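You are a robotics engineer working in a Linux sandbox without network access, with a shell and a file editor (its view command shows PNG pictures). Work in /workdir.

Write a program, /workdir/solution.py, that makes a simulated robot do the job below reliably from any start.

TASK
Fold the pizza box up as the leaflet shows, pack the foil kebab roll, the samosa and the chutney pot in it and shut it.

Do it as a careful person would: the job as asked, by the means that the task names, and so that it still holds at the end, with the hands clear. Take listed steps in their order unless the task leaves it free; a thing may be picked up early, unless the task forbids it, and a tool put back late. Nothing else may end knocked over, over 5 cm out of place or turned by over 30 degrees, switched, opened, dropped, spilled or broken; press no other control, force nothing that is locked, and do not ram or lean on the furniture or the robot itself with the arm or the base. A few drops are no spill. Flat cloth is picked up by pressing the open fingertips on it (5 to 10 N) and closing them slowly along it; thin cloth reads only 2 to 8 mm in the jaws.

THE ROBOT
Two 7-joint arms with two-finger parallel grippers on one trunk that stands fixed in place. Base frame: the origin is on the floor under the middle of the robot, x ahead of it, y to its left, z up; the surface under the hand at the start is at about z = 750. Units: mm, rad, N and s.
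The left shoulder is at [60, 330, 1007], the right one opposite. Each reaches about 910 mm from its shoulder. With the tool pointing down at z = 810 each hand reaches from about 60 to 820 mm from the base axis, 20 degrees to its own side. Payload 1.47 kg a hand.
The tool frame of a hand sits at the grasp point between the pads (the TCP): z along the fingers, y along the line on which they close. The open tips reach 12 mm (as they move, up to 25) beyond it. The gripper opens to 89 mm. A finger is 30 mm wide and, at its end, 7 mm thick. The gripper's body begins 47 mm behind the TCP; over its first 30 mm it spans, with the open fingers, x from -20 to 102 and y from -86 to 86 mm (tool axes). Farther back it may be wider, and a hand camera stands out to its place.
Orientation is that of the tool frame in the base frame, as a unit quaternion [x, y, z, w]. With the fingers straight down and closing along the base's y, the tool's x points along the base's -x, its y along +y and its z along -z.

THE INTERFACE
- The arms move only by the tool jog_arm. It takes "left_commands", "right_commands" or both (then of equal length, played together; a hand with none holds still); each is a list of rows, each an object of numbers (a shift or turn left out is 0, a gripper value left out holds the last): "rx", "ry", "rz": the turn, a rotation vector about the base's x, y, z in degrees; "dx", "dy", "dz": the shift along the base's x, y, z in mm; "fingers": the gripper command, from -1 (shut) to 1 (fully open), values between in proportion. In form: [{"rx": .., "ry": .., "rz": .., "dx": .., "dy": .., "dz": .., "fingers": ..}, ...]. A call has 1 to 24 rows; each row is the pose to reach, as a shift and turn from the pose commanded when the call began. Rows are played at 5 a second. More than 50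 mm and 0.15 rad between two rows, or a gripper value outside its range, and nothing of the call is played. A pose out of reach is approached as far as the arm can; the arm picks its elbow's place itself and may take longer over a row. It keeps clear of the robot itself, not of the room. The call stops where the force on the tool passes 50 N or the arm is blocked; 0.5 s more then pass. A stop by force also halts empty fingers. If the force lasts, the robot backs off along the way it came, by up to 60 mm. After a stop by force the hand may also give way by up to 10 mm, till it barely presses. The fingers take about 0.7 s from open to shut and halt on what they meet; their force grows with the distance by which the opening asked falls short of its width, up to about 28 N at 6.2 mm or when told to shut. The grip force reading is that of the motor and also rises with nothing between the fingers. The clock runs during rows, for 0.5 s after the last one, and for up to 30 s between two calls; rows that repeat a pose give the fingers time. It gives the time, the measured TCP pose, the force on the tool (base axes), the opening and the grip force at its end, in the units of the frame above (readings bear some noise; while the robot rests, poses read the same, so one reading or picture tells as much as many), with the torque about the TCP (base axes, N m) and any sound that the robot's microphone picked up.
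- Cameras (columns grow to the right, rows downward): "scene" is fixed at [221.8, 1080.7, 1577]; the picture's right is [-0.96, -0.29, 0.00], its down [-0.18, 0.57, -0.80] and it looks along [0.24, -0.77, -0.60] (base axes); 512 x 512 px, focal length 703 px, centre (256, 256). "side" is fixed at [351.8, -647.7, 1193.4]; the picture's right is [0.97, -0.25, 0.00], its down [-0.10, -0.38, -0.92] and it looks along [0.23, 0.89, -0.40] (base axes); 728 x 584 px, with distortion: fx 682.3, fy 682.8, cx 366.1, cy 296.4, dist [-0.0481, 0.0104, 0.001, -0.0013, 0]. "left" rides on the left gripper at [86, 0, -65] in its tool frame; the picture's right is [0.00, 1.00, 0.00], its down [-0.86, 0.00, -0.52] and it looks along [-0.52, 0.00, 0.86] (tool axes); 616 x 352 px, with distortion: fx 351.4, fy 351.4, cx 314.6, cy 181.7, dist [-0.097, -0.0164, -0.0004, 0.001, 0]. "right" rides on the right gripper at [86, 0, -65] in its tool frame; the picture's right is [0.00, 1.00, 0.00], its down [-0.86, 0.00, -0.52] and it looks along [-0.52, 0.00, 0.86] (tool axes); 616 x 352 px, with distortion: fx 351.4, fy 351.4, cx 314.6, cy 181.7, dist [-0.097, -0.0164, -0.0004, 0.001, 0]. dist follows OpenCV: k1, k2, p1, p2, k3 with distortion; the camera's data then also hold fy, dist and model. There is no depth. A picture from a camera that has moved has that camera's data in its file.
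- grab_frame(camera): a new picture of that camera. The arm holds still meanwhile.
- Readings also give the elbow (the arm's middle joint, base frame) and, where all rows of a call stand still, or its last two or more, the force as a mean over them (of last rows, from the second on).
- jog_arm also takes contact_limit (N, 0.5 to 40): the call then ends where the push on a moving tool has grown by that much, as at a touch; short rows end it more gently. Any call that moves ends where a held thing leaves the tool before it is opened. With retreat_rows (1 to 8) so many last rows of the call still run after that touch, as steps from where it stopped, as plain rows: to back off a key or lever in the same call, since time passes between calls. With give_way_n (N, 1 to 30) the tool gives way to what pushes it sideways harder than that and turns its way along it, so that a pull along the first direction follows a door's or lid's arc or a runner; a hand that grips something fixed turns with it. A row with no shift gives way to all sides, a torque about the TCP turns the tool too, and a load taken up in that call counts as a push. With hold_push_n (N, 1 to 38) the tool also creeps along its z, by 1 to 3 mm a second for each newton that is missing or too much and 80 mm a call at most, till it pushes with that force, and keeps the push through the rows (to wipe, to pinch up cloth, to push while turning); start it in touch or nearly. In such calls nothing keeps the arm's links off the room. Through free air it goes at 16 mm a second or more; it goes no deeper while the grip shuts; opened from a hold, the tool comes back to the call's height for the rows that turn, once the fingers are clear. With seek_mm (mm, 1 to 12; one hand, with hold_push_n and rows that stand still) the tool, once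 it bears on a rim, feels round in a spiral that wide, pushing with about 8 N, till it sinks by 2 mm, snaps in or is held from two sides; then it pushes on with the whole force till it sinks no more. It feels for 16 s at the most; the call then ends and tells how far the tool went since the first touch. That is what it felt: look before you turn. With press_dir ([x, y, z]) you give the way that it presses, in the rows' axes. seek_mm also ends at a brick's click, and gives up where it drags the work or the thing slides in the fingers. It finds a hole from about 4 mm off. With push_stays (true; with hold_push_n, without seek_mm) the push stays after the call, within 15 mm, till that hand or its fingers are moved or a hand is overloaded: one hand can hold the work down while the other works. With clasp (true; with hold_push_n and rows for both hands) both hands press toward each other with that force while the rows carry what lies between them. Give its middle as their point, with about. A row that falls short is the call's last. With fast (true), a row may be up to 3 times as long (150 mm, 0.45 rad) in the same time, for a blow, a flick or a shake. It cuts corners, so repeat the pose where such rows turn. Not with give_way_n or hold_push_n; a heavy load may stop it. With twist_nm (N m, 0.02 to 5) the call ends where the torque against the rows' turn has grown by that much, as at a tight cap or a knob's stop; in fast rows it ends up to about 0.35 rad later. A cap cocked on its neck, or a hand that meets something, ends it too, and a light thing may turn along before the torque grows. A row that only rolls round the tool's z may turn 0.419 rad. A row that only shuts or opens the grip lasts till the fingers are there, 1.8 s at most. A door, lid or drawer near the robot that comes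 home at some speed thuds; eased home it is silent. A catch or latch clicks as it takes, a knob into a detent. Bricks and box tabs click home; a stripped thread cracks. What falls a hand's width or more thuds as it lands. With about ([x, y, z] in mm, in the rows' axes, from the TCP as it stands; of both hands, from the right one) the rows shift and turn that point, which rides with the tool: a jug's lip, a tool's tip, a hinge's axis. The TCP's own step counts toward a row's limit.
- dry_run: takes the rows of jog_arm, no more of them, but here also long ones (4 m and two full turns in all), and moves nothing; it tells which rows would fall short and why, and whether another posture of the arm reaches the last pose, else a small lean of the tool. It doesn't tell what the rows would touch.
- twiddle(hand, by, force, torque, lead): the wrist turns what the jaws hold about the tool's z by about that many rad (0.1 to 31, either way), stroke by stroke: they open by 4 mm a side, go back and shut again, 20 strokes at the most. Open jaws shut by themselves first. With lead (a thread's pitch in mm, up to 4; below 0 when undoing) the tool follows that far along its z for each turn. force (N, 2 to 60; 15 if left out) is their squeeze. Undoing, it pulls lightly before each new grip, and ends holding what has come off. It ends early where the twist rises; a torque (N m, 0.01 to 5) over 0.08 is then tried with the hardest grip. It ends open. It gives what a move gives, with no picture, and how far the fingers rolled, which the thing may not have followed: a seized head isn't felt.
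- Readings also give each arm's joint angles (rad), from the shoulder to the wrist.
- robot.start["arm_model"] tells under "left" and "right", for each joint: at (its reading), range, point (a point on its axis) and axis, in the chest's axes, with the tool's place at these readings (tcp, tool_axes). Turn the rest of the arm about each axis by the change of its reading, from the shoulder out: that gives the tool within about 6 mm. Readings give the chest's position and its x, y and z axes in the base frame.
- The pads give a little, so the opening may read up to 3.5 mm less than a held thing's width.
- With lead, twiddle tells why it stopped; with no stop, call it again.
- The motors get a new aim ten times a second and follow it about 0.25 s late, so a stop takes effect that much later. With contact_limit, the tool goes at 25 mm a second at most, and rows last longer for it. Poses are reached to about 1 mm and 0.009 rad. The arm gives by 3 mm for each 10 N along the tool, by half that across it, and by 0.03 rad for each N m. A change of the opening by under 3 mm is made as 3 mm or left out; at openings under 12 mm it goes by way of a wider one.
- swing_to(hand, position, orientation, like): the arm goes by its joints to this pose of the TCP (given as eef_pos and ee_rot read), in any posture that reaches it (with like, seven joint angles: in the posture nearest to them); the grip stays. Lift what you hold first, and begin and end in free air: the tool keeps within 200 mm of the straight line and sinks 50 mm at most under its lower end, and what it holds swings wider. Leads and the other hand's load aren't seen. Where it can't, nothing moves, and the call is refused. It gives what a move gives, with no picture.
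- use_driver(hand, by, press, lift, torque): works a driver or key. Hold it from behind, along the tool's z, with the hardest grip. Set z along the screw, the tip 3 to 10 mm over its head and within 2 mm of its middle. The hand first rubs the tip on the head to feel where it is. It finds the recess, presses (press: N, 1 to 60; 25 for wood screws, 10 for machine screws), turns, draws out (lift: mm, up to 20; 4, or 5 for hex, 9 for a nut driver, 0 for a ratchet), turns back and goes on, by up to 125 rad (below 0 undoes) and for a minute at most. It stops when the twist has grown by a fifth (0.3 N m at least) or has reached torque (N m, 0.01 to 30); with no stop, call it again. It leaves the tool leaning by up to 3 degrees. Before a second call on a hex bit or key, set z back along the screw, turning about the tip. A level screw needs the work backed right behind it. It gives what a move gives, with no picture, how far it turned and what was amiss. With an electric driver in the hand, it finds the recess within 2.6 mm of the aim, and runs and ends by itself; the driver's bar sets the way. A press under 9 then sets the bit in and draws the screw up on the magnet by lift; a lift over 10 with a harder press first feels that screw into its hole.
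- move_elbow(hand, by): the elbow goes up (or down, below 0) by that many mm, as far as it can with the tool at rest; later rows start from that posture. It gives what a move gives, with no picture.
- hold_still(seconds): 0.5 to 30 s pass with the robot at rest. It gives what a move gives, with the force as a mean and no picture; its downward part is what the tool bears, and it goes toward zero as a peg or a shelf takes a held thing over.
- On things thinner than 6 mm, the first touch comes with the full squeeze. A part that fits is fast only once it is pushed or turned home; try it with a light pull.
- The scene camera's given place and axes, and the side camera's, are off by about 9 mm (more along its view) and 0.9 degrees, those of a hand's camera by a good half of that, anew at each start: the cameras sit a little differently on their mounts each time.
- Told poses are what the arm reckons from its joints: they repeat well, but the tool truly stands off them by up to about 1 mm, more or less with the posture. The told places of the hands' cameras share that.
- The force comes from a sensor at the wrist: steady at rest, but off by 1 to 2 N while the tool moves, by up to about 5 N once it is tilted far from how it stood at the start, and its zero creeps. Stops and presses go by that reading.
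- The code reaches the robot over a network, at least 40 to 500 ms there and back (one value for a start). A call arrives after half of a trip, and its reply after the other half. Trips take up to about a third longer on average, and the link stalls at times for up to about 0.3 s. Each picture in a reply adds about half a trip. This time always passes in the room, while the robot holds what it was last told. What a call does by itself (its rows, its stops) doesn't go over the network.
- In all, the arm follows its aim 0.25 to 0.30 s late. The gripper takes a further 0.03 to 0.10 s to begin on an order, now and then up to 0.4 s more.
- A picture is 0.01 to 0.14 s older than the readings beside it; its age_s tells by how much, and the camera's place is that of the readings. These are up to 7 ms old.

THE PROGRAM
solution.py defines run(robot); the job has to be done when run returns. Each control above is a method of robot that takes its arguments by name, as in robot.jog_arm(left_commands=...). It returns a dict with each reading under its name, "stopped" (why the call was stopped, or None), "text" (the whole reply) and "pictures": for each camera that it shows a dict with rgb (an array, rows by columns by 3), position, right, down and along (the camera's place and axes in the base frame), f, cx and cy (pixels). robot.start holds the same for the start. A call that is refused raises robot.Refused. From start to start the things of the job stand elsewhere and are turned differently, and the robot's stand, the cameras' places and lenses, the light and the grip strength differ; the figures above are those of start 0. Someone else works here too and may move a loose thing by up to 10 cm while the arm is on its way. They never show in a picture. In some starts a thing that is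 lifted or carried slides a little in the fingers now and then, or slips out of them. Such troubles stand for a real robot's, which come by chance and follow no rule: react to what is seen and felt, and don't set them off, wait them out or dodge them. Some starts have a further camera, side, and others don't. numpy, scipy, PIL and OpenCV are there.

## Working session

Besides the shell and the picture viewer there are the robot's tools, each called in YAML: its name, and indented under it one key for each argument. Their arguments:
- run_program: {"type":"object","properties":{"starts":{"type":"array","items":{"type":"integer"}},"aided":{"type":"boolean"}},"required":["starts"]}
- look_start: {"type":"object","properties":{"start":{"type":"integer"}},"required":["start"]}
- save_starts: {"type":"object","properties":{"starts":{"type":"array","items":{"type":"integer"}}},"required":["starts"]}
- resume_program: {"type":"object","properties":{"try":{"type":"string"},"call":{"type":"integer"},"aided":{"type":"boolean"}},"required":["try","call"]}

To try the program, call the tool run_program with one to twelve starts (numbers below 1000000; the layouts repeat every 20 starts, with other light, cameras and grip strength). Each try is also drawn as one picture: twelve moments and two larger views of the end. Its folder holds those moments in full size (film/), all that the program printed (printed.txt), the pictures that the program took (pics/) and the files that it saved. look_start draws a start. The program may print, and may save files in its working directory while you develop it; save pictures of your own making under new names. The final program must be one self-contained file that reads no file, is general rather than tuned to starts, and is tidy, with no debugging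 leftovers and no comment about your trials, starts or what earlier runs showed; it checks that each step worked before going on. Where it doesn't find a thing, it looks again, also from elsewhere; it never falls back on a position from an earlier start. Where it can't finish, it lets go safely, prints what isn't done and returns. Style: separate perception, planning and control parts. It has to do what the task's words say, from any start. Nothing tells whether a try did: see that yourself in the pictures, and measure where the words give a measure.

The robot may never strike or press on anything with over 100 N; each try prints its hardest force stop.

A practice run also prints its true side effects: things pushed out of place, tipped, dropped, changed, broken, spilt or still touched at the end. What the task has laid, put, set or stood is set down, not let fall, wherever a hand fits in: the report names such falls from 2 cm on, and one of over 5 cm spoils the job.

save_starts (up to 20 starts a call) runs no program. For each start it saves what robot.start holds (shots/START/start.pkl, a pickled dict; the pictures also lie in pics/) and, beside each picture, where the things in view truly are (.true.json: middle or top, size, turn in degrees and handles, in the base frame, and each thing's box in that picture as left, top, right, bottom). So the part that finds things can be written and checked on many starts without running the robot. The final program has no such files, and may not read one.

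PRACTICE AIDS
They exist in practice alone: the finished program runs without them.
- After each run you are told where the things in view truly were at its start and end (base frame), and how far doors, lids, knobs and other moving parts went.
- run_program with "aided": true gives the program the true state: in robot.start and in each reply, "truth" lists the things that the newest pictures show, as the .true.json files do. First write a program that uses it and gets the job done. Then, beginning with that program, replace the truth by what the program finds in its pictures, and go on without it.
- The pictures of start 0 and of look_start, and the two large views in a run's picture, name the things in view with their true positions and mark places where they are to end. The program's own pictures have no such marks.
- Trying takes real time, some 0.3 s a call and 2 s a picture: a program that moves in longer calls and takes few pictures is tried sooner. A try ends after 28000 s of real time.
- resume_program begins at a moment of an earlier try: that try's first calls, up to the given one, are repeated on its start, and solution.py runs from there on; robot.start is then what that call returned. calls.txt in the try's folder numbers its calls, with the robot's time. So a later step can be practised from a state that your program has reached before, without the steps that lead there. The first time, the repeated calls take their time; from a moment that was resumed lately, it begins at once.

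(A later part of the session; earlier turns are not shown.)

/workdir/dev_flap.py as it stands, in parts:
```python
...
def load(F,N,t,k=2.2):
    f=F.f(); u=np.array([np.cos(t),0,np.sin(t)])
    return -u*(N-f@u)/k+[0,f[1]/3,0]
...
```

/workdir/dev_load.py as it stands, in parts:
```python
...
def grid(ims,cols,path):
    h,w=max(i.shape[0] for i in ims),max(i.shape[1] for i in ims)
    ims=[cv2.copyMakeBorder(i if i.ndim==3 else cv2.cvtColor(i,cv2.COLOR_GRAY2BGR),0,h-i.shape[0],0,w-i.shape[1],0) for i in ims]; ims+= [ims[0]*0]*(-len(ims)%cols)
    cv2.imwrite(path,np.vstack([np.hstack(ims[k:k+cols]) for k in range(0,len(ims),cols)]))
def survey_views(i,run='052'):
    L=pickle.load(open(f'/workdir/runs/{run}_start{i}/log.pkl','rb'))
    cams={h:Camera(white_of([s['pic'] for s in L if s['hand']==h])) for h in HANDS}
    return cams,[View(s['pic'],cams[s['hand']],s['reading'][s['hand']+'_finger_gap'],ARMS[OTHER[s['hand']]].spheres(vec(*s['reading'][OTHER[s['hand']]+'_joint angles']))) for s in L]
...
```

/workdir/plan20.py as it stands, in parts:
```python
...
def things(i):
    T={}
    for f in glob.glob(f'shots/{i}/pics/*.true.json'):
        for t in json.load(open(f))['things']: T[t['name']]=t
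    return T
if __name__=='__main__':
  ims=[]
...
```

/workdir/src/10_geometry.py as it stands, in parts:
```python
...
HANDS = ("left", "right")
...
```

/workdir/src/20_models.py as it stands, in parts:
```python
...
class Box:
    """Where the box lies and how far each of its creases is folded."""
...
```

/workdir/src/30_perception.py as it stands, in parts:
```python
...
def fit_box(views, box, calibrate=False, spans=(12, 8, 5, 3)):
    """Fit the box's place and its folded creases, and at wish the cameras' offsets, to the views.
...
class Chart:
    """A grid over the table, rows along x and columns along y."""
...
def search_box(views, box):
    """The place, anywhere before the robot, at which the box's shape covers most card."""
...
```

```bash
cd /workdir && for r in 028 030 032 033 034 043; do echo "=== $r"; cut -c1-190 runs/${r}_start0/printed.txt | head -70; done
```

```text
=== 028
box [503.0, 51.0, 751.0] 15.0 t0 iw=-0 lfe=-0 llw=0 wt=-0
pin left t 22.7 [519.9  58.9 780.7] F [ 5.5 -2.1 29. ] gap 0.0 
touch ang [0.0] cmd [59.  0. -1.] tip [59.6 -0.1  0.5] F [2.8 0.6 5.2] [503.0, 51.0, 751.0] 15.0  28.7
in ang [0.0] cmd [50.   0.   0.5] tip [51.9 -0.6  0.6] F [4.4 0.7 1.5] [503.0, 51.0, 751.0] 15.0  30.4
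load ang [-0.0] cmd [44.7  0.2  0.7] tip [51.6 -0.6  0.7] F [12.9  0.6  6.1] [503.0, 51.0, 751.0] 15.0  31.7
9 ang [6.2] cmd [42.2  0.4 10.8] tip [51.3 -0.4  6.5] F [14.6 -0.6 -0.6] [503.0, 51.0, 751.0] 15.0  33.1
18 ang [18.0] cmd [38.8  0.2 21. ] tip [48.9 -0.5 17.3] F [15.9 -0.8 -0.3] [503.0, 51.0, 751.0] 15.0  34.9
26 ang [25.7] cmd [35.4 -0.  27.2] tip [46.2 -0.5 23.8] F [18.8  0.   3.1] [503.0, 51.0, 751.0] 15.0  36.3
33 ang [35.9] cmd [32.7 -0.  33. ] tip [41.9 -0.5 31.8] F [16.6  1.3  5.7] [503.0, 51.0, 751.0] 15.0  37.7
back ang [21.2] cmd [45.3  0.4 20.6] tip [48.4 -0.2 19.9] F [ 5.2 -1.2  0.9] [503.0, 51.0, 751.0] 15.0  39.3
seat ang [12.7] cmd [47.6  0.   2. ] tip [50.8  0.2  0.7] F [5.3 0.5 1.5] [503.0, 51.0, 751.0] 15.0  41.6
60 ang [60.8] cmd [22.4  0.  35.1] tip [25.7  0.1 35.3] F [6.9 1.4 3.6] [503.0, 51.0, 751.0] 15.0  44.5
135 ang [133.4] cmd [-32.8   0.   35.6] tip [-30.7  -0.4  35.5] F [3.5 0.5 1.2] [503.0, 51.0, 751.0] 15.0  47.2
133 ang [137.8] cmd [-37.    0.2  32. ] tip [-33.4  -0.7  32.9] F [7.1 0.4 3.9] [503.0, 51.0, 751.0] 15.0  48.5
137 ang [143.0] cmd [-40.7   0.3  27.9] tip [-36.1  -0.4  30. ] F [10.2  1.2  7.3] [503.0, 51.0, 751.0] 15.0  49.9
143 ang [148.1] cmd [-43.6   0.7  23.2] tip [-38.7  -0.4  26.6] F [12.8  2.2 11.2] [503.0, 51.0, 751.0] 15.0  51.1
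held 148.0 ang [151.2] cmd [-43.6   0.7  23.2] tip [-39.8  -0.5  24.5] F [8.8 0.7 6.2] [503.0, 51.0, 751.0] 15.0  54.5
   free ang [87.4] cmd [12.  0. 46.] tip [11.7 -0.2 46.2] F [-0.2  0.1  0.2] [503.0, 51.0, 751.0] 15.0  60.4
box [503.0, 51.0, 751.0] 15.0 t0 bw=0 fw=0 iw=-0 lbe=-21 lfe=-21 ls=87 rbe=0 rfe=0 rs=0 wt=-0
grip left t 82.2 [414.   27.1 794.8] F [-0.1  0.1  0. ] gap 2.7 
moved left t 85.1 [363.1 149.8 794.9] F [-0.2 -0.2  0.1] gap 2.7 
box [455.0, 149.0, 752.0] 0.0 t0 bw=0 fw=0 iw=-0 lbe=-21 lfe=-21 ls=90 rs=0 wt=-0
box [455.0, 149.0, 752.0] 0.0 t0 bw=-0 fw=0 iw=-0 lbe=-21 lfe=-21 ls=88 rs=0 wt=-0
box [455.0, 149.0, 752.0] 0.0 t0 bw=-0 lbe=-21 llw=0 l=0 lf=0 rbe=0 rlw=0
pin right t 110.5 [434.1 145.6 781. ] F [-4.4  2.5 31.9] gap 0.0 
seat ang [15.3] cmd [47.7  0.   1.8] tip [50.4 -0.3  4.8] F [ 5.7 -0.7  0.2] [455.0, 149.0, 751.0] 0.0  128.7
held 148.8 ang [155.1] cmd [-47.2   0.7  16.1] tip [-43.3  -0.1  23. ] F [4.5 0.  6.6] [455.0, 149.0, 751.0] 0.0  143.7
   free ang [89.9] cmd [12.1  0.  45.8] tip [11.6 -0.9 46.9] F [ 0.1 -0.2  0.1] [455.0, 149.0, 751.0] 0.0  149.0
SHORT right [435.7 149.6 790.5] [435.2 147.3 784.9] []
box [455.0, 149.0, 751.0] 0.0 t0 bw=0 fw=0 lbe=-21 lfe=-21 llw=0 ls=87 l=-0 rbe=-28 rfe=-28 rs=90 wt=-0
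pin right t 164.5 [453.6 124.3 780.9] F [ 0.2  2.8 12.6] gap 0.0 
158 ang [151.4, 83.3] cmd [62.6 69.3 22. ] tip [62.2 68.9 23. ] F [-0.4  0.6  0.4] [454.0, 149.0, 751.0] 0.0  172.2
up ang [85.9, 81.9] cmd [ 67.9 122.9  85. ] tip [ 67.4 122.8  85.7] F [-0.1  0.   0. ] [454.0, 149.0, 751.0] 0.0  181.6
158 ang [151.2, 81.3] cmd [-62.6  69.3  22. ] tip [-62.8  68.7  23.6] F [0.7 0.6 0.3] [456.0, 147.0, 751.0] -1.0 189.2
up ang [85.6, 79.8] cmd [-67.9 122.9  85. ] tip [-68.1 122.6  85.7] F [ 0.1 -0.2 -0.2] [456.0, 147.0, 751.0] -1.0 198.6
pin left t 209.6 [453.4 163.1 780.2] F [-0.6 -0.4 26.7] gap 0.0 
box [456.0, 147.0, 751.0] -1.0 t0 bw=0 fw=0 lbe=86 lfe=-21 ls=80 rbe=86 rfe=-28 rs=82 wt=-0
158 ang [148.2, 82.5] cmd [ 62.6 -69.3  22. ] tip [ 62.7 -69.5  21.6] F [-0.6 -0.2  0.3] [456.0, 147.0, 751.0] -1.0 220.5
up ang [85.3, 82.2] cmd [  67.9 -122.9   85. ] tip [  67.7 -123.3   84.7] F [-0.3  0.1  0. ] [456.0, 147.0, 751.0] -1.0 229.8
158 ang [149.8, 79.7] cmd [-62.6 -69.3  22. ] tip [-62.6 -69.9  22.1] F [ 0.5 -0.1  0.4] [456.0, 147.0, 751.0] -1.0 238.7
up ang [85.9, 79.5] cmd [ -67.9 -122.9   85. ] tip [ -68.1 -123.5   84.2] F [-0.2  0.1 -0.3] [456.0, 147.0, 751.0] -1.0 248.1
touch ang [0.0, -0.0, -0.0, 85.9, None, 79.5, 82.2] cmd [117.   0.  -1.] tip [116.9   0.2   0.4] F [ 0.8 -1.6  4.5] [456.0, 147.0, 751.0] -1.0 253.6
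in ang [0.0, -0.0, -0.0, 85.9, None, 79.5, 82.2] cmd [108.    0.    0.4] tip [110.6  -0.    0.5] F [ 3.8 -1.2  4.1] [456.0, 147.0, 751.0] -1.0 255.3
load ang [0.0, -0.0, -0.0, 85.9, None, 79.5, 82.2] cmd [102.5  -0.4   1.4] tip [110.3  -0.    0.6] F [11.9 -0.8  5. ] [456.0, 147.0, 751.0] -1.0 256.5
load ang [0.0, -0.0, -0.0, 85.9, None, 79.5, 82.2] cmd [100.6  -0.7   2.8] tip [110.2  -0.    0.6] F [13.2 -1.5  4. ] [456.0, 147.0, 751.0] -1.0 257.6
10 ang [2.3, 3.3, 3.0, 85.9, None, 79.5, 82.2] cmd [99.4 -1.2 13.9] tip [109.3  -0.   11.3] F [13.2  1.3  0.7] [456.0, 148.0, 751.0] -1.0 259.3
20 ang [2.2, 8.1, 7.9, 85.9, None, 79.5, 82.2] cmd [96.6 -0.7 22.6] tip [106.9   0.   19.9] F [14.5 -0.7  2.7] [456.0, 148.0, 751.0] -1.0 260.7
30 ang [-0.0, 17.5, 15.4, 85.9, 85.2, 79.5, 82.2] cmd [92.5 -1.  31.9] tip [101.5   0.   30.4] F [12.6 -0.5  3.5] [456.0, 148.0, 751.0] -1.0 262.2
37 ang [-0.1, 18.3, 22.2, 85.9, 85.2, 79.5, 82.2] cmd [88.8 -1.1 36.2] tip [97.5 -0.1 35.8] F [14.2 -2.   7. ] [456.0, 148.0, 751.0] -1.0 263.4
43 ang [-0.1, 18.4, 30.4, 85.9, 85.2, 79.5, 82.2] cmd [86.1 -1.8 40.4] tip [92.6 -0.1 41.4] F [10.5 -0.1  6.6] [456.0, 148.0, 751.0] -1.0 264.7
back ang [-0.0, 7.5, 14.6, 85.9, None, 79.5, 82.2] cmd [103.4  -1.8  18.8] tip [106.5   0.2  18.8] F [4.7 2.3 1.5] [456.0, 148.0, 751.0] -1.0 266.7
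seat ang [-0.0, 6.2, 12.1, 85.9, None, 79.5, 82.2] cmd [106.2   0.    1.9] tip [107.5  -0.1   0.9] F [ 2.5 -1.1  0.5] [456.0, 148.0, 751.0] -1.0 269.2
(16, 105.0) ang [3.0, 10.4, 18.0, 85.9, None, 79.5, 82.2] cmd [100.2   0.   16.3] tip [102.7   0.   15.2] F [ 4.4 -0.8  0.6] [456.0, 148.0, 751.0] -1.0 270.6
(24, np.float64(105.0)) ang [9.0, 12.3, 20.1, 85.9, 85.2, 79.5, 82.2] cmd [95.2  0.  30.1] tip [96.9 -0.2 28.9] F [ 3.  -0.7  0.1] [456.0, 148.0, 751.0] -1.0 272.1
(33, np.float64(104.6)) ang [15.5, 14.7, 23.0, 85.9, 85.2, 79.5, 82.2] cmd [86.9  0.  44.3] tip [87.8  0.1 43.2] F [ 2.4 -1.1 -0.7] [456.0, 148.0, 751.0] -1.0 273.5
(43, np.float64(104.0)) ang [24.4, 15.7, 24.4, 85.9, 85.2, 79.5, 82.2] cmd [75.3  0.  58.4] tip [75.8  0.3 57.9] F [ 2.2  0.  -0.6] [456.0, 148.0, 751.0] -1.0 275.2
(55, np.float64(103.7)) ang [35.8, 16.2, 25.1, 85.9, 85.2, 79.5, 82.2] cmd [58.7  0.  72.3] tip [59.   0.1 72. ] F [ 2.1 -0.6  0.3] [456.0, 148.0, 751.0] -1.0 276.9
(68, np.float64(103.5)) ang [49.4, 15.4, 24.0, 85.9, 85.2, 79.5, 82.2] cmd [38.   0.  83.3] tip [38.8  0.2 83. ] F [ 2.  -0.1  0.8] [456.0, 148.0, 751.0] -1.0 278.6
(82, np.float64(103.4)) ang [67.5, 14.0, 21.8, 85.9, 85.2, 79.5, 82.2] cmd [13.6  0.  89.8] tip [14.4 -0.  89.9] F [1.9 0.5 1.8] [456.0, 148.0, 751.0] -1.0 280.5
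('rho', 30) ang [90.8, 13.7, 20.5, 92.4, 93.3, 79.5, 82.2] cmd [-23.8   0.   92.8] tip [-23.2   0.5  91.9] F [ 2.4 -0.4  0.4] [456.0, 148.0, 751.0] -1.0 282.7
('rho', 45) ang [92.5, 18.8, 26.7, 103.2, 107.7, 79.4, 82.0] cmd [-32.5   0.   86.1] tip [-31.9   0.4  86.5] F [ 3.  -0.4  2. ] [456.0, 148.0, 751.0] -1.0 284.0
('rho', 60) ang [92.6, 30.5, 29.3, 103.9, 109.1, 79.4, 82.0] cmd [-39.1   0.   77.4] tip [-38.7   0.3  78.3] F [ 2.4 -0.5  3.3] [456.0, 148.0, 751.0] -1.0 285.2
('rho', 75) ang [92.7, 42.6, 31.6, 104.1, 110.1, 79.5, 82.0] cmd [-43.3   0.   67.3] tip [-43.4   0.6  69.2] F [ 3.4 -0.9  4.8] [456.0, 148.0, 751.0] -1.0 286.5
('rho', 90) ang [92.5, 33.2, 54.6, 102.8, 108.5, 79.9, 82.0] cmd [-54.8   0.   56.4] tip [-53.8   2.8  61.6] F [ 5.2 -1.  10.1] [456.0, 148.0, 751.0] -1.0 288.0
=== 030
start [90.9, 46.0, 30.3, 95.9, 98.3, 82.3, 85.9] p [  0.5 -66.9  93.8] F [-0.6 -2.2  2.9] gap 0.0 22.5 [456.0, 148.0, 751.0] -1.0 []
turned [90.3, 50.1, 28.2, 95.8, 92.4, 82.6, 85.8] p [  1.6 -58.7  92. ] F [ 2.6 -3.   4. ] gap 0.0 22.6 [456.0, 148.0, 751.0] -1.0 []
open [90.1, 54.2, 27.7, 96.0, 92.6, 83.0, 85.8] p [ -0.3 -78.1  88.4] F [1.6 0.  2.8] gap 50.1 0.7 [456.0, 148.0, 751.0] -1.0 []
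90 [90.6, 56.7, 30.7, 97.2, 93.7, 83.3, 85.9] p [  0.9 -78.8  82.8] F [-1.1 -4.5  8.6] gap 53.1 0.4 [457.0, 148.0, 751.0] -1.0 []
105 [90.6, 60.8, 34.8, 97.2, 94.1, 84.6, 86.1] p [  1.1 -77.3  76.6] F [-2.9 -6.8 13.5] gap 49.5 2.1 [457.0, 148.0, 751.0] -1.0 []
SHORT right [454.6  69.8 812.2] [453.2  70.1 805.8] []
120 [90.5, 89.1, 36.9, 93.3, 93.3, 89.2, 89.2] p [ -1.4 -77.4  55.8] F [0.6 0.5 3.6] gap 42.9 0.3 [457.0, 148.0, 751.0] -1.0 []
135 [89.7, 96.0, 36.8, 91.5, 91.4, 90.1, 90.1] p [ -1.5 -80.1  54.7] F [-0.8 -0.2  4.2] gap 34.8 2.1 [457.0, 148.0, 751.0] -1.0 []
150 [90.2, 97.8, 49.5, 91.6, 91.5, 90.2, 90.2] p [ -0.3 -84.1  51.6] F [-2.2 -3.   8.5] gap 26.4 3.9 [457.0, 148.0, 751.0] -1.0 []
165 [90.3, 97.1, 60.7, 90.6, 90.4, 90.2, 90.2] p [ -0.1 -86.7  49.3] F [-2.3 -1.9 12. ] gap 21.3 6.5 [457.0, 148.0, 751.0] -1.0 []
175 [89.1, 96.7, 63.0, 89.6, 89.6, 90.2, 90.2] p [  0.  -88.   49.4] F [-2.6 -0.  13. ] gap 20.4 23.9 [457.0, 148.0, 751.0] -1.0 []
squeeze [88.9, 96.2, 63.9, 89.6, 89.6, 90.2, 90.2] p [  0.1 -88.3  49.3] F [-4.4  2.3 24.3] gap 20.1 23.4 [457.0, 148.0, 751.0] -1.0 []
=== 032
start [88.9, 96.2, 63.9, None, 89.6, 90.2, 90.2] p [  0.1 -88.3  49. ] F [-4.4  2.3 24.3] gap 20.1 23.2 [457.0, 148.0, 751.0] -1.0 []
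relax [88.9, 95.9, 64.4, None, 89.6, 90.2, 90.2] p [  0.1 -88.3  49. ] F [3.2 7.6 9.9] gap 20.1 23.7 [457.0, 148.0, 751.0] -1.0 []
relax [88.9, 95.5, 64.9, None, 89.6, 90.2, 90.2] p [  0.1 -88.3  49.1] F [2.8 5.8 6.4] gap 20.1 22.9 [457.0, 148.0, 751.0] -1.0 []
relax [88.9, 95.2, 65.3, None, 89.6, 90.2, 90.2] p [  0.1 -88.3  49.1] F [0.4 3.6 4.7] gap 20.1 23.0 [457.0, 148.0, 751.0] -1.0 []
4 [88.8, 85.0, 80.1, None, 89.5, 90.1, 90.2] p [  0.4 -91.2  49.5] F [1.3 4.3 6.2] gap 17.7 27.6 [457.0, 148.0, 751.0] -1.0 []
   [88.8, 83.8, 81.9, None, 89.5, 90.1, 90.2] p [  0.4 -91.3  49.6] F [0.1 2.1 4.2] gap 17.1 27.6 [457.0, 148.0, 751.0] -1.0 []
4 [89.0, 75.9, 94.1, None, 89.6, 90.0, 90.2] p [  0.1 -93.7  50.3] F [0.9 1.4 4.9] gap 14.7 25.0 [457.0, 148.0, 751.0] -1.0 []
   [89.1, 74.9, 96.0, None, 89.6, 90.0, 90.2] p [  0.1 -93.9  50.3] F [0.2 0.9 4.4] gap 14.4 23.6 [457.0, 148.0, 751.0] -1.0 []
4 [89.2, 72.3, 100.1, None, 89.6, 90.0, 90.2] p [  0.3 -95.4  49.8] F [1.3 2.8 2.1] gap 14.1 23.4 [457.0, 148.0, 751.0] -1.0 []
   [89.2, 72.5, 100.0, None, 89.6, 90.0, 90.2] p [  0.3 -95.5  49.7] F [-1.7  0.8  4.1] gap 14.1 22.6 [457.0, 148.0, 751.0] -1.0 []
-4 [89.3, 72.6, 99.9, None, 89.6, 90.0, 90.2] p [  0.2 -94.3  49.7] F [-2.4 -1.3  5.7] gap 13.5 21.2 [457.0, 148.0, 751.0] -1.0 []
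   [89.3, 72.0, 101.1, None, 89.6, 90.0, 90.2] p [  0.2 -94.4  49.7] F [ 0.3  2.7 -0.2] gap 13.2 20.4 [457.0, 148.0, 751.0] -1.0 []
-4 [89.4, 71.8, 101.6, None, 89.6, 90.0, 90.2] p [  0.2 -93.   50.1] F [-1.9  0.8  3.4] gap 12.9 19.9 [457.0, 148.0, 751.0] -1.0 []
   [89.4, 71.6, 102.0, None, 89.6, 90.0, 90.2] p [  0.2 -93.   50.1] F [-0.   0.3  2.8] gap 12.9 19.7 [457.0, 148.0, 751.0] -1.0 []
-4 [89.9, 70.6, 103.1, None, 89.6, 89.9, 90.2] p [ -0.  -91.3  50.4] F [ 0.3 -0.2  2.8] gap 12.9 19.5 [457.0, 148.0, 751.0] -1.0 []
   [90.0, 70.1, 103.9, None, 89.6, 89.9, 90.2] p [ -0.  -91.3  50.4] F [0.  0.  1.9] gap 12.9 20.3 [457.0, 148.0, 751.0] -1.0 []
=== 033
start [90.0, 70.1, 103.9, None, 89.6, 89.9, 90.2] p [  0.1 -91.5  50.5] F [0.  0.  1.9] gap 12.9 19.9 [457.0, 148.0, 751.0] -1.0 []
wait [90.4, 71.3, 108.9, None, 89.9, 88.4, 90.2] p [  0.3 -92.5  50.5] F [-2.2 -3.7  4.8] gap 9.6 27.8 [457.0, 148.0, 751.0] -1.0 []
-4 [90.5, 74.9, 105.4, None, 90.0, 88.5, 90.2] p [  0.4 -91.7  50.2] F [-2.  -6.4  3.9] gap 10.8 27.6 [457.0, 148.0, 751.0] -1.0 []
   [90.5, 74.9, 105.3, None, 90.0, 88.5, 90.2] p [  0.4 -91.7  50.2] F [-0.1 -3.1  3.5] gap 10.8 28.0 [457.0, 148.0, 751.0] -1.0 []
-4 [90.5, 79.4, 100.9, None, 90.0, 88.7, 90.2] p [  0.5 -91.2  49.8] F [ 0.5 -4.5  2.9] gap 12.3 28.1 [457.0, 148.0, 751.0] -1.0 ['heard: click, click']
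   [90.5, 79.5, 100.9, None, 90.0, 88.7, 90.2] p [  0.5 -91.2  49.8] F [ 0.4 -2.8  3.7] gap 12.9 27.8 [457.0, 148.0, 751.0] -1.0 []
-4 [90.5, 79.7, 100.7, None, 90.0, 88.8, 90.2] p [  0.1 -90.5  50. ] F [-0.7 -5.9  4. ] gap 14.4 27.8 [457.0, 148.0, 751.0] -1.0 []
   [90.5, 79.7, 100.7, None, 90.0, 88.8, 90.2] p [  0.1 -90.4  50. ] F [ 2.  -2.4  3. ] gap 14.7 28.2 [457.0, 148.0, 751.0] -1.0 []
4 [90.5, 79.5, 100.8, None, 90.0, 88.8, 90.2] p [  0.1 -90.9  50. ] F [ 0.7 -1.3  4.8] gap 12.9 28.4 [457.0, 148.0, 751.0] -1.0 []
   [90.5, 79.5, 100.9, None, 90.0, 88.8, 90.2] p [  0.1 -90.9  50. ] F [ 0.1 -2.2  5.7] gap 12.9 28.7 [457.0, 148.0, 751.0] -1.0 []
4 [90.5, 79.5, 100.9, None, 90.0, 88.8, 90.2] p [  0.3 -91.7  50. ] F [1.7 1.2 3. ] gap 10.8 28.2 [457.0, 148.0, 751.0] -1.0 []
   [90.5, 79.5, 100.9, None, 90.0, 88.8, 90.2] p [  0.3 -91.7  50. ] F [ 0.3 -0.3  5.9] gap 10.8 27.9 [457.0, 148.0, 751.0] -1.0 []
4 [89.9, 79.5, 100.9, None, 89.6, 88.8, 90.2] p [  0.1 -92.9  49.7] F [1.7 2.2 5.7] gap 9.6 27.7 [457.0, 148.0, 751.0] -1.0 []
   [90.0, 79.5, 100.9, None, 89.6, 88.8, 90.2] p [  0.1 -92.9  49.7] F [-1.2  1.3  5.9] gap 9.6 27.6 [457.0, 148.0, 751.0] -1.0 []
open [89.6, 79.5, 99.6, 89.6, 89.6, 88.8, 90.2] p [  0.3 -93.1  49.4] F [ 0.  -0.1  0.2] gap 25.5 0.0 [457.0, 148.0, 751.0] -1.0 []
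up [89.6, 79.5, 99.6, 89.6, 89.6, 88.8, 90.2] p [  0.4 -96.   95.3] F [-0.1 -0.2 -0.4] gap 25.5 0.0 [457.0, 148.0, 751.0] -1.0 []
=== 034
SHORT left [453.8 164.  820.3] [445.2 166.5 804.2] []
 left t 357.4 [446.1 166.3 885.8] F [ 0.2  0.2 -0.2] gap 0.0 
 right t 362.2 [455.5 -51.8 799.4] F [-0.2  2.7  7.3] gap 9.6 
box [457.0, 42.0, 751.0] 0.0 t0 fw=90 iw=101 lfe=90 ls=89 l=0 lf=0 rfe=90 rs=90 wt=80
box [457.0, 41.0, 752.0] 0.0 t0 fw=90 iw=100 lfe=90 ls=89 l=0 lf=0 rfe=90 rs=90 wt=80
56 right t 370.9 [457.9 -50.6 831. ] F [-3.9 -1.8  9.8] gap 0.0 
box [457.0, 41.0, 751.0] 0.0 t0 fw=90 iw=99 lfe=90 ls=89 l=-0 lf=0 rfe=90 rs=90 wt=80
52 right t 372.2 [457.9 -50.4 830.6] F [-6.  -4.6 17.6] gap 0.0 
box [457.0, 41.0, 751.0] 0.0 t0 fw=90 iw=95 lfe=90 ls=89 l=-0 lf=0 rfe=90 rs=90 wt=84
48 right t 373.5 [457.9 -50.1 830.2] F [-9.2 -5.4 24. ] gap 0.0 
box [457.0, 41.0, 751.0] 0.0 t0 fw=90 iw=91 lfe=90 ls=89 l=-0 lf=0 rfe=90 rs=90 wt=88
44 right t 374.8 [458.  -50.  829.9] F [-12.5  -7.7  31.7] gap 0.0 
box [457.0, 41.0, 751.0] 0.0 t0 fw=91 iw=89 lfe=90 ls=89 l=-0 lf=0 rfe=90 rs=90 wt=91
box [457.0, 41.0, 752.0] 0.0 t0 fw=90 iw=88 lfe=90 ls=89 l=0 lf=0 rfe=90 rs=90 wt=91
pin right t 386.6 [444.5 285.9 781.1] F [-2.4  3.7 30.4] gap 0.0 
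touch ang [0.1] cmd [52.5  0.  -1. ] tip [54.  -1.1  1. ] F [ 0.2 -0.4  0. ] [457.0, 41.0, 752.0] 0.0 t 394.2
in ang [0.6] cmd [43.5  0.   0.3] tip [44.8 -0.5  1.8] F [ 1.4 -0.4  0.3] [457.0, 41.0, 752.0] 0.0 t 395.8
load ang [4.9] cmd [36.9 -0.1  0.3] tip [44.  -0.7  5.6] F [11.3 -0.3 -0.8] [457.0, 41.0, 752.0] 0.0 t 397.3
load ang [5.9] cmd [34.7 -0.2  0.3] tip [43.9 -0.4  6.5] F [14.5  0.4 -0.7] [457.0, 41.0, 752.0] 0.0 t 398.4
9 ang [7.5] cmd [33.3 -0.1  1.2] tip [43.2 -0.7  7.8] F [16.3 -0.3 -0.8] [457.0, 41.0, 752.0] 0.0 t 399.4
18 ang [16.8] cmd [31.2 -0.2  8. ] tip [41.7 -0.5 14.7] F [16.9  0.2 -0.7] [457.0, 41.0, 752.0] 0.0 t 400.9
26 ang [2.9] cmd [28.3 -0.1 13.8] tip [29.7 -1.7 15.4] F [ 0.2 -0.3  0.1] [457.0, 41.0, 752.0] 0.0 t 402.2
33 ang [2.9] cmd [16.1 -0.2 21.6] tip [17.4 -1.1 23.1] F [ 0.3 -0.2  0. ] [457.0, 41.0, 752.0] 0.0 t 404.0
back ang [2.9] cmd [18.6 -0.3 11.5] tip [19.7 -1.1 13.3] F [ 0.2 -0.3  0.1] [457.0, 41.0, 752.0] 0.0 t 405.5
seat ang [5.3] cmd [39.9  0.   1.8] tip [44.2 -1.2  5.3] F [ 5.4 -1.3  0. ] [457.0, 41.0, 752.0] 0.0 t 408.3
60 ang [3.3] cmd [18.   0.  30.8] tip [18.5 -1.1 32.8] F [ 0.1 -0.4  0.1] [457.0, 41.0, 751.0] 0.0 t 411.0
135 ang [3.3] cmd [-29.4   0.   30.8] tip [-28.7  -1.3  32.3] F [ 0.3 -0.3  0.2] [457.0, 41.0, 751.0] 0.0 t 413.7
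132 ang [3.3] cmd [-33.3  -0.1  26.9] tip [-32.2  -1.1  28.9] F [ 0.3 -0.3  0.1] [457.0, 41.0, 751.0] 0.0 t 415.0
139 ang [3.3] cmd [-36.6  -0.2  22.5] tip [-36.4  -0.9  23.7] F [ 0.2 -0.3 -0.1] [457.0, 41.0, 751.0] 0.0 t 416.3
148 ang [3.3] cmd [-39.1  -0.3  17.5] tip [-38.   -0.9  19.1] F [ 0.3 -0.4  0.1] [457.0, 41.0, 751.0] 0.0 t 417.7
155 ang [3.3] cmd [-40.3  -0.4  14.9] tip [-39.4  -1.4  16.3] F [ 0.1 -0.3  0.2] [457.0, 41.0, 751.0] 0.0 t 418.8
held 159.9 ang [3.3] cmd [-40.3  -0.4  14.9] tip [-39.3  -1.4  16.5] F [ 0.2 -0.3  0.2] [457.0, 41.0, 751.0] 0.0 t 422.2
   free ang [3.3] cmd [ 9.1  0.  39.6] tip [10.  -1.  41.4] F [ 0.4 -0.3  0.1] [457.0, 41.0, 751.0] 0.0 t 427.3
=== 043
box [457.0, 41.0, 752.0] 0.0 t0 fw=90 iw=88 llw=0 ls=89 l=0 lf=0 rfe=90 rs=90 wt=91
pin right t 387.2 [443.4 287.7 781.1] F [-7.3  2.9 30.1] gap 0.0 
seat ang [16.4] cmd [39.9  0.   1.7] tip [42.9 -0.7  4. ] F [ 4.9 -1.   0.4] [457.0, 41.0, 752.0] 0.0 t 406.4
98 ang [98.8] cmd [-6.6  0.  38. ] tip [-4.9 -0.7 38.6] F [ 4.7 -0.6 -0.8] [457.0, 41.0, 752.0] 0.0 t 410.5
free ang [49.2] cmd [36.4  0.  28.6] tip [36.4 -0.6 28.4] F [ 0.3 -0.3  0.1] [457.0, 41.0, 752.0] 0.0 t 413.0
SHORT right [443.5 292.  790.6] [443.8 288.1 781.6] []
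box [457.0, 41.0, 752.0] 0.0 t0 bw=-0 lbe=85 llw=0 l=0 lf=0 rbe=86 rlw=49
pin right t 426.7 [458.  268.4 780.9] F [-2.4 -7.8 33.5] gap 0.0 
seat ang [15.9] cmd [40.8  0.   1.9] tip [43.7  0.5  1.3] F [4.8 0.8 0.7] [457.0, 41.0, 752.0] 0.0 t 446.0
held 169.5 ang [170.1] cmd [-39.   -0.6  10. ] tip [-38.9  -0.4   9.9] F [-0.4 -0.8  1.8] [457.0, 42.0, 752.0] 0.0 t 460.8
   free ang [99.8] cmd [10.6  0.  38.9] tip [10.6 -0.6 38. ] F [-0.5 -0.1  0. ] [457.0, 42.0, 752.0] 0.0 t 465.9
SHORT right [461.1 270.2 790.9] [458.6 269.1 781.6] []
box [458.0, 42.0, 752.0] 0.0 t0 bw=-0 lbe=85 llw=0 ls=89 l=0 lf=100 rbe=86 rlw=49 rs=90
pin right t 480.2 [468.8 285.8 781.2] F [ 9.2  7.9 22.5] gap 0.0 
seat ang [16.1] cmd [43.2  0.   0.3] tip [44.5  0.9 -0.3] F [2.9 0.2 0.6] [455.0, 38.0, 752.0] 0.0 t 504.6
98 ang [96.8] cmd [-3.3  0.  36.6] tip [-1.6  1.4 34.7] F [ 4.6 -0.6 -1.3] [455.0, 38.0, 752.0] 0.0 t 508.7
free ang [47.9] cmd [39.7  0.  27.2] tip [39.   0.  26.8] F [-0.3  0.2 -0.1] [455.0, 38.0, 752.0] 0.0 t 511.2
box [456.0, 40.0, 752.0] 0.0 t0 bw=-0 fw=90 iw=88 lbe=85 llw=48 ls=89 lf=100 rbe=86 rfe=90 rs=90 wt=91
pin right t 529.7 [435.3  62.  778.7] F [-1.4  0.1 20.3] gap 0.0 
grip [0.0, -0.0, None, 89.6, 99.7] F [ 1.6 -0.3  2.6] gap 2.7 [456.0, 40.0, 751.0] -1.0 t0 b
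76 [72.6, 3.8, None, 90.0, 99.7] F [ 0.4  0.9 -0.9] gap 2.7 [456.0, 40.0, 751.0] 0.0 t0 bw
back [29.1, 2.2, None, 89.7, 99.7] F [1.6 1.6 1.8] gap 2.7 [456.0, 40.0, 751.0] 0.0 t0 bw
open [29.3, 1.9, None, 81.8, 99.7] F [ 2.  -0.1  0.2] gap 14.4 [456.0, 40.0, 751.0] 0.0 t0 bw
off [26.4, None, None, 49.2, 99.7] F [ 0.2 -0.4  0. ] gap 54.9 [456.0, 40.0, 751.0] 0.0 t0 bw
box [456.0, 40.0, 751.0] 0.0 t0 bw=26 fw=90 iw=88 lbe=86 ls=89 l=-1 lf=100 rbe=86 rlw=49 rs=90 wt=91
```

View /workdir/runs/051_start0/film.png

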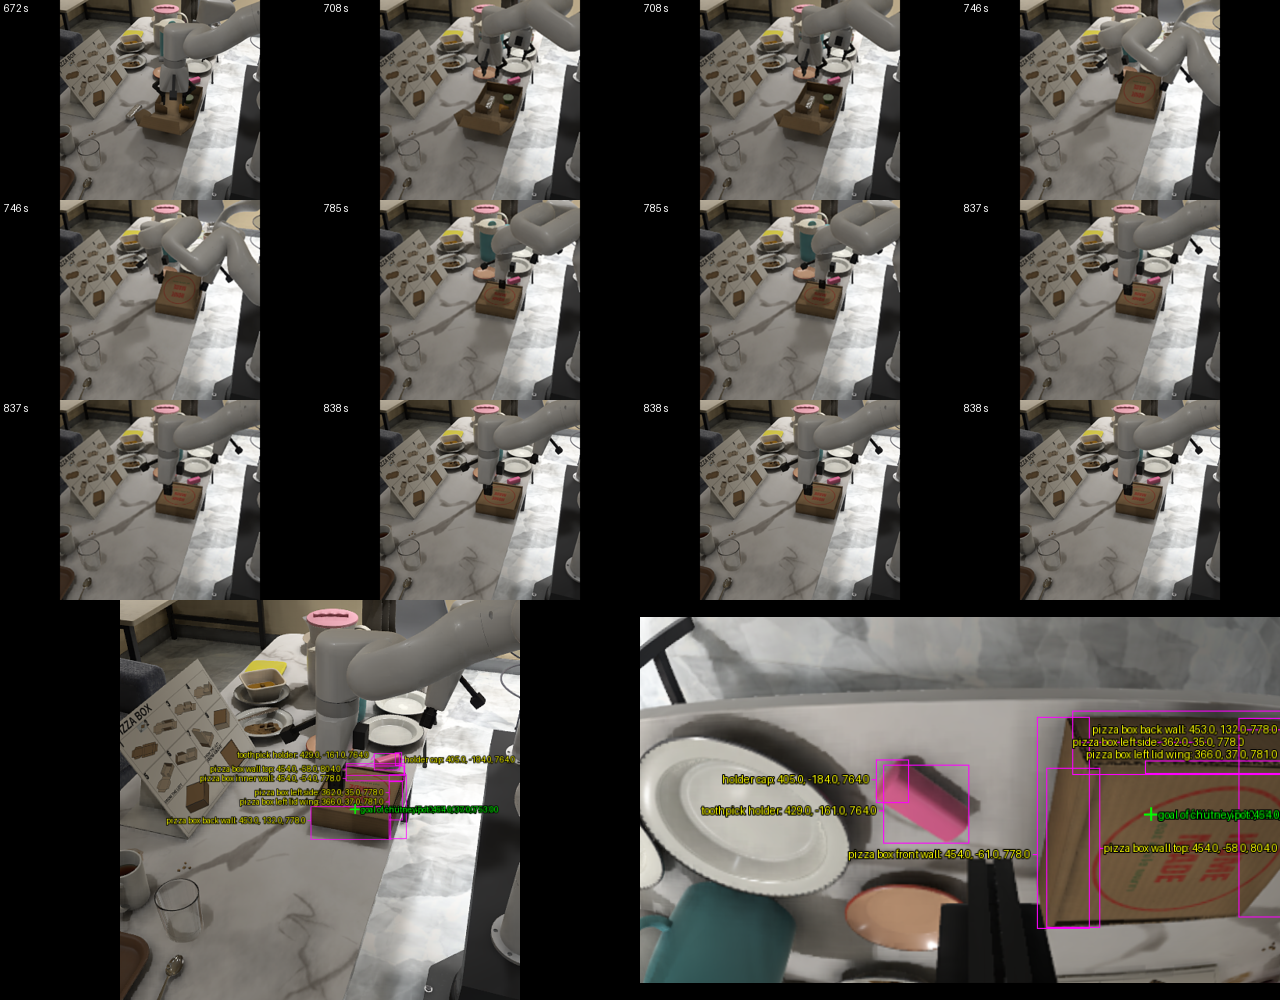

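```bash
cd /workdir && python3 plan20.py | cut -c1-420; nproc; python3 -c "
import json;T=json.load(open('shots/0/pics/000_scene.true.json'))['things']
for t in T:
    if not t['name'].startswith('pizza'): print({k:v for k,v in t.items() if k in('name','centre','size','yaw','tilt')})"
```

```text
0 [0. 0.] [503.  51.] 15.0 [('foi', [725.0, 146.0]), ('sam', [682.0, 258.0]), ('chu', [718.0, -86.0])] ['chutney pot', 'curry plate', 'foil kebab roll', 'holder cap', 'jug lid', 'peach saucer', 'samosa', 'toothpick holder']
1 [-100.  -50.] [476.  97.] 10.0 [('foi', [710.0, 45.0]), ('sam', [650.0, 353.0]), ('chu', [726.0, -61.0])] ['chutney pot', 'foil kebab roll', 'peach saucer', 'samosa', 'tumbler']
2 [   0. -100.] [496.  79.] 1.0 [('foi', [710.0, 67.0]), ('sam', [684.0, 310.0]), ('chu', [730.0, -38.0])] ['chutney pot', 'foil kebab roll', 'holder cap', 'samosa', 'toothpick holder']
3 [-50. -50.] [517. 197.] 5.0 [('foi', [729.0, 73.0]), ('sam', [731.0, 229.0]), ('chu', [649.0, -40.0])] 
4 [ -50. -100.] [527. 123.] 11.0 [('foi', [743.0, 151.0]), ('sam', [730.0, 264.0]), ('chu', [715.0, -67.0])] 
5 [ 50. -50.] [532. 204.] 32.0 [('foi', [751.0, 57.0]), ('sam', [738.0, 196.0]), ('chu', [615.0, -72.0])] 
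6 [  0. -50.] [527.  82.] 14.0 [('foi', [728.0, 62.0]), ('sam', [704.0, 276.0]), ('chu', [712.0, -95.0])] 
7 [   0. -150.] [552.  86.] 18.0 [('foi', [738.0, 121.0]), ('sam', [740.0, 225.0]), ('chu', [747.0, -20.0])] 
8 [   0. -100.] [491.  92.] -5.0 [('foi', [718.0, 153.0]), ('sam', [730.0, 282.0]), ('chu', [715.0, -94.0])] 
9 [  50. -150.] [503. 190.] 32.0 [('foi', [720.0, 169.0]), ('sam', [722.0, 283.0]), ('chu', [711.0, -25.0])] 
10 [ 50. -50.] [480. 134.] 1.0 [('foi', [737.0, 138.0]), ('sam', [703.0, 294.0]), ('chu', [727.0, -34.0])] 
11 [-100.    0.] [519. 198.] 11.0 [('foi', [736.0, 44.0]), ('sam', [735.0, 177.0]), ('chu', [696.0, -63.0])] 
12 [   0. -100.] [559. 116.] 20.0 [('foi', [753.0, 115.0]), ('sam', [733.0, 262.0]), ('chu', [727.0, -78.0])] 
13 [   0. -100.] [527. 147.] 20.0 [('foi', [748.0, 91.0]), ('sam', [692.0, 352.0]), ('chu', [742.0, -24.0])] 
14 [ -50. -200.] [489.  66.] 19.0 [('foi', [728.0, 143.0]), ('sam', [685.0, 332.0]), ('chu', [721.0, -93.0])] 
15 [  0. -50.] [506. 139.] 8.0 [('foi', [718.0, 64.0]), ('sam', [740.0, 217.0]), ('chu', [685.0, -70.0])] 
16 [ -50. -100.] [527.  64.] 24.0 [('foi', [734.0, 97.0]), ('sam', [689.0, 343.0]), ('chu', [745.0, -26.0])] 
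17 [ -50. -100.] [531. 161.] 13.0 [('foi', [718.0, 146.0]), ('sam', [713.0, 288.0]), ('chu', [696.0, -77.0])] 
18 [  50. -150.] [532.  66.] 23.0 [('foi', [731.0, 34.0]), ('sam', [707.0, 228.0]), ('chu', [738.0, -82.0])] 
19 [-50. -50.] [515.  93.] 25.0 [('foi', [737.0, 144.0]), ('sam', [665.0, 328.0]), ('chu', [739.0, -71.0])] 
2
{'name': 'foil kebab roll', 'centre': [725.0, 146.0, 764.0], 'size': [105.0, 36.0, 28.0], 'yaw': -95.0, 'tilt': 0}
{'name': 'samosa', 'centre': [682.0, 258.0, 764.0], 'size': [55.0, 49.0, 29.0], 'yaw': 103.0, 'tilt': 0}
{'name': 'chutney pot', 'centre': [718.0, -86.0, 764.0], 'size': [51.0, 51.0, 29.0], 'yaw': -30.0, 'tilt': 0}
{'name': 'toothpick holder', 'centre': [429.0, -161.0, 764.0], 'size': [29.0, 29.0, 62.0], 'yaw': -46.0, 'tilt': 90}
{'name': 'holder cap', 'centre': [405.0, -184.0, 764.0], 'size': [29.0, 29.0, 11.0], 'yaw': -49.0, 'tilt': 90}
{'name': 'curry plate', 'centre': [446.0, -317.0, 764.0], 'size': [185.0, 185.0, 28.0], 'yaw': -50.0, 'tilt': 0}
{'name': 'peach saucer', 'centre': [595.0, -195.0, 761.0], 'size': [138.0, 138.0, 22.0], 'yaw': -90.0, 'tilt': 0}
{'name': 'jug lid', 'centre': [632.0, -402.0, 970.0], 'size': [182.0, 149.0, 29.0], 'yaw': 28.0, 'tilt': 0}
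```

View /workdir/v/a.png

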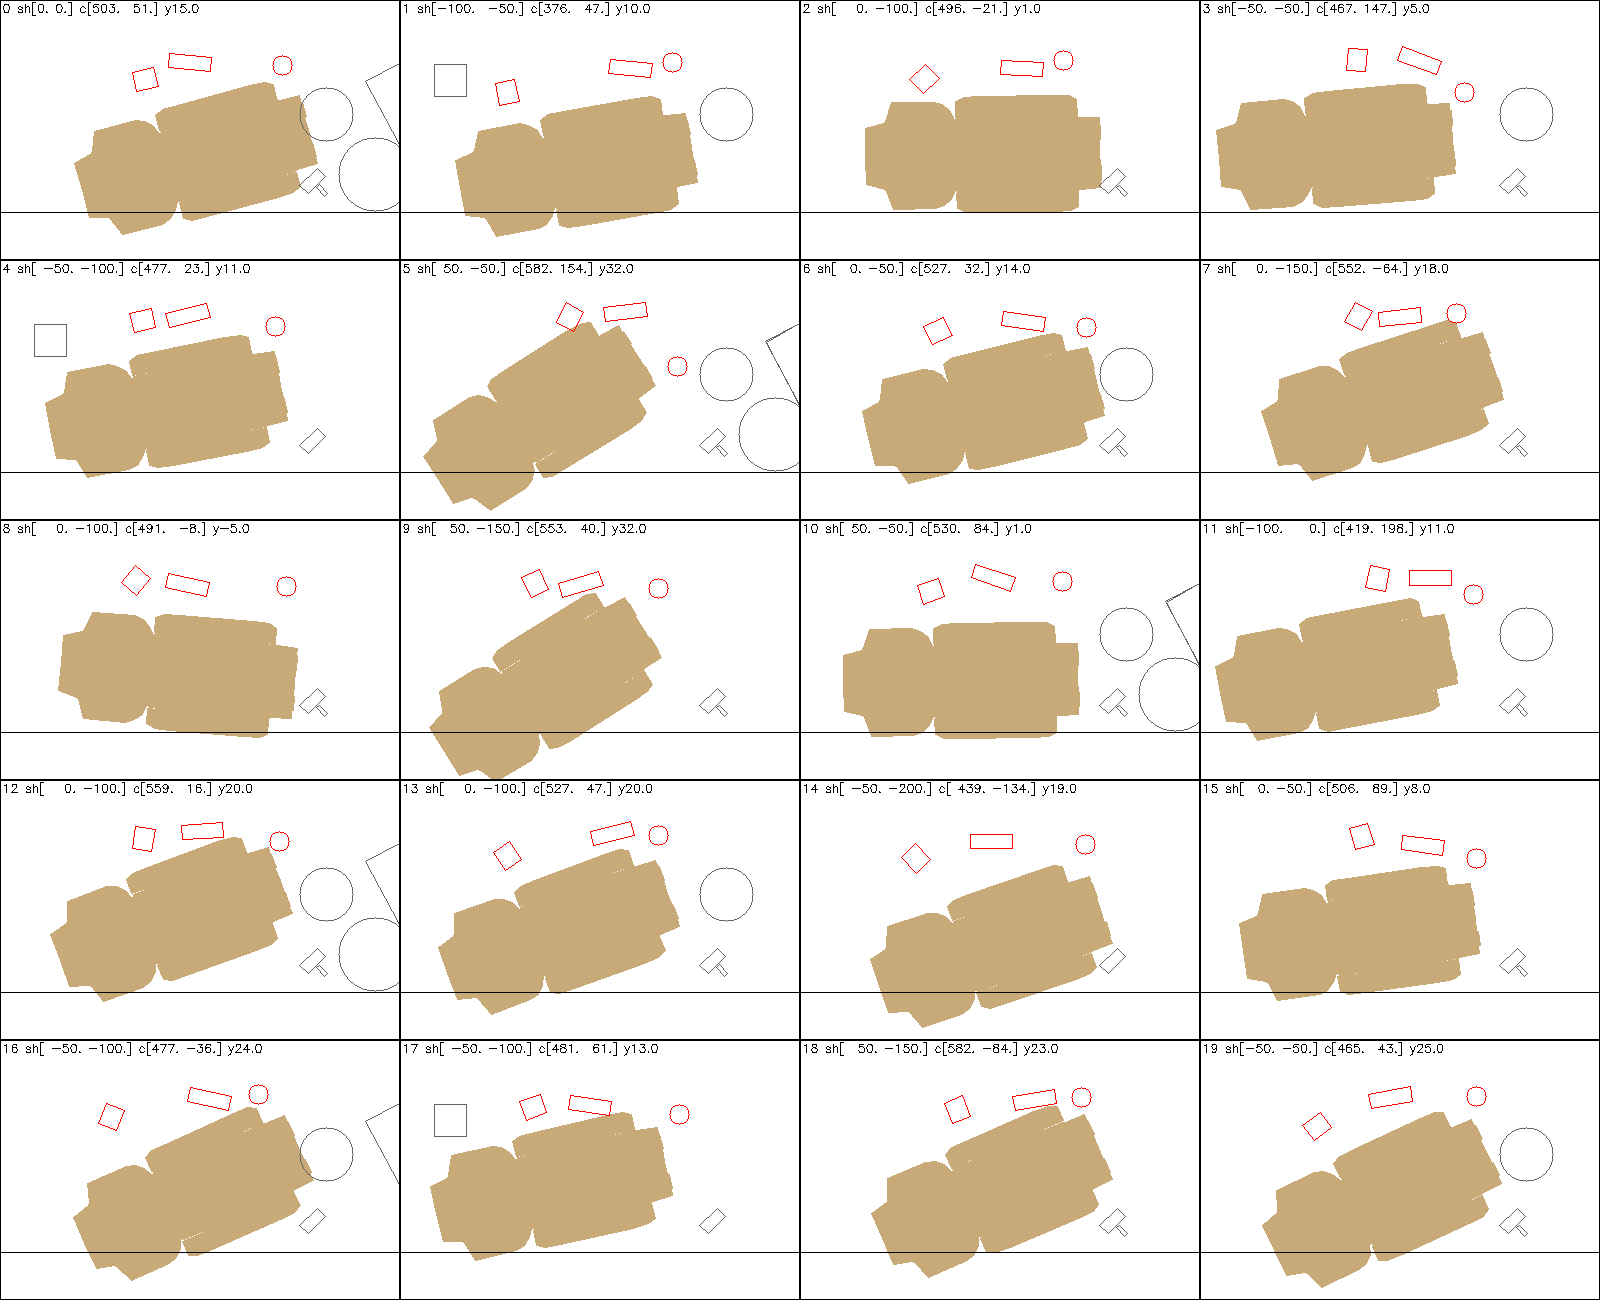

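```bash
cd /workdir && cat t2.py; cat > t3.py <<'E'
from dev_load import *
from plan20 import things
import os,sys
def cached(i):
    f=f'v/views{i}.pkl'
    cams,views=survey_views(i)
    if os.path.exists(f):
        box,offs=pickle.load(open(f,'rb')); box=Box(*box)
        for h in HANDS: cams[h].offset=offs[h]
    else:
        box,q=fit_box(views,search_box(views,Box(yaw=0)),True,(16,12,8,5,3,3))
        pickle.dump(((box.x,box.y,box.yaw),{h:cams[h].offset for h in HANDS}),open(f,'wb'))
    return views,box
if __name__=='__main__':
    ims=[]
    for i in (1,5,14,18):
        views,box=cached(i); t=things(i)['foil kebab roll']['centre']
        ch=Chart(np.subtract(t[:2],(60,95)),np.add(t[:2],(60,95)),1)
        for v in views: ims.append(np.uint8(np.clip(np.exp(ch.of(v,v.light,22))*1.2*(.3+.7*ch.of(v,v.seen,22)),0,255))[::-1,::-1])
    grid(ims,8,'v/a.png')
E
python3 t3.py
```

```text
from dev_load import *
from plan20 import things
xs=np.arange(-160,160,.5); ys=np.arange(-225,390,.5); G=np.dstack([*np.meshgrid(xs,ys,indexing='ij'),np.full((len(xs),len(ys)),3.)])
acc=np.zeros(G.shape[:2]); lum=acc.copy(); n=acc.copy()+1e-6; res={}
for i in (1,5,7,9,11,14,18,2):
    cams,V=survey_views(i); b,q=fit_box(V,search_box(V,Box()),True,(16,12,8,5,3,3)); t=things(i)['pizza box']
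    print(i,vec(b.x,b.y,b.yaw),t['centre'][:2],t['yaw'],round(q,2),*[c.offset for c in cams.values()])
    for v in V:
        px=np.float32(v.project(b.at(G))); f=lambda im:cv2.remap(np.float32(im),px[...,0],px[...,1],cv2.INTER_LINEAR)
        w=f(v.seen)*(b.at(G)[...,0]>{1:250,11:250,14:300,7:350,2:350}.get(i,400)); acc+=w*f(v.warmth/np.exp(np.median(v.light[v.card>.8]))); n+=w
        e=v.edges(b,3); m=e.misses(v,b.frames())
        for k,fl,mm,fo in zip(e.panel,e.flat,m,e.found):
            if fo: res.setdefault((list(PANELS)[k],round(fl[0]),round(fl[1])),[]).append(mm)
im=acc/n; im=np.uint8(np.clip(im/np.percentile(im,70)*200,0,255)); im=cv2.cvtColor(cv2.resize(im,None,fx=1.4,fy=1.4),cv2.COLOR_GRAY2BGR)
for nme,p in PANELS.items():
    for q in p.rim: cv2.circle(im,(int(((q[1]+225)*2.8+.2)*8),int(((q[0]+160)*2.8+.2)*8)),8,(0,0,255),-1,cv2.LINE_AA,3)
cv2.imwrite('v/a.png',im)
last=None
for k,v in res.items():
    if len(v)>=5 and k[1]>=0 : 
        pass
for nme in PANELS:
    print(nme,' '.join(f"({k[1]},{k[2]}){np.median(v):.1f}" for k,v in sorted(res.items()) if k[0]==nme and len(v)>=6 and abs(np.median(v))>.7))
```

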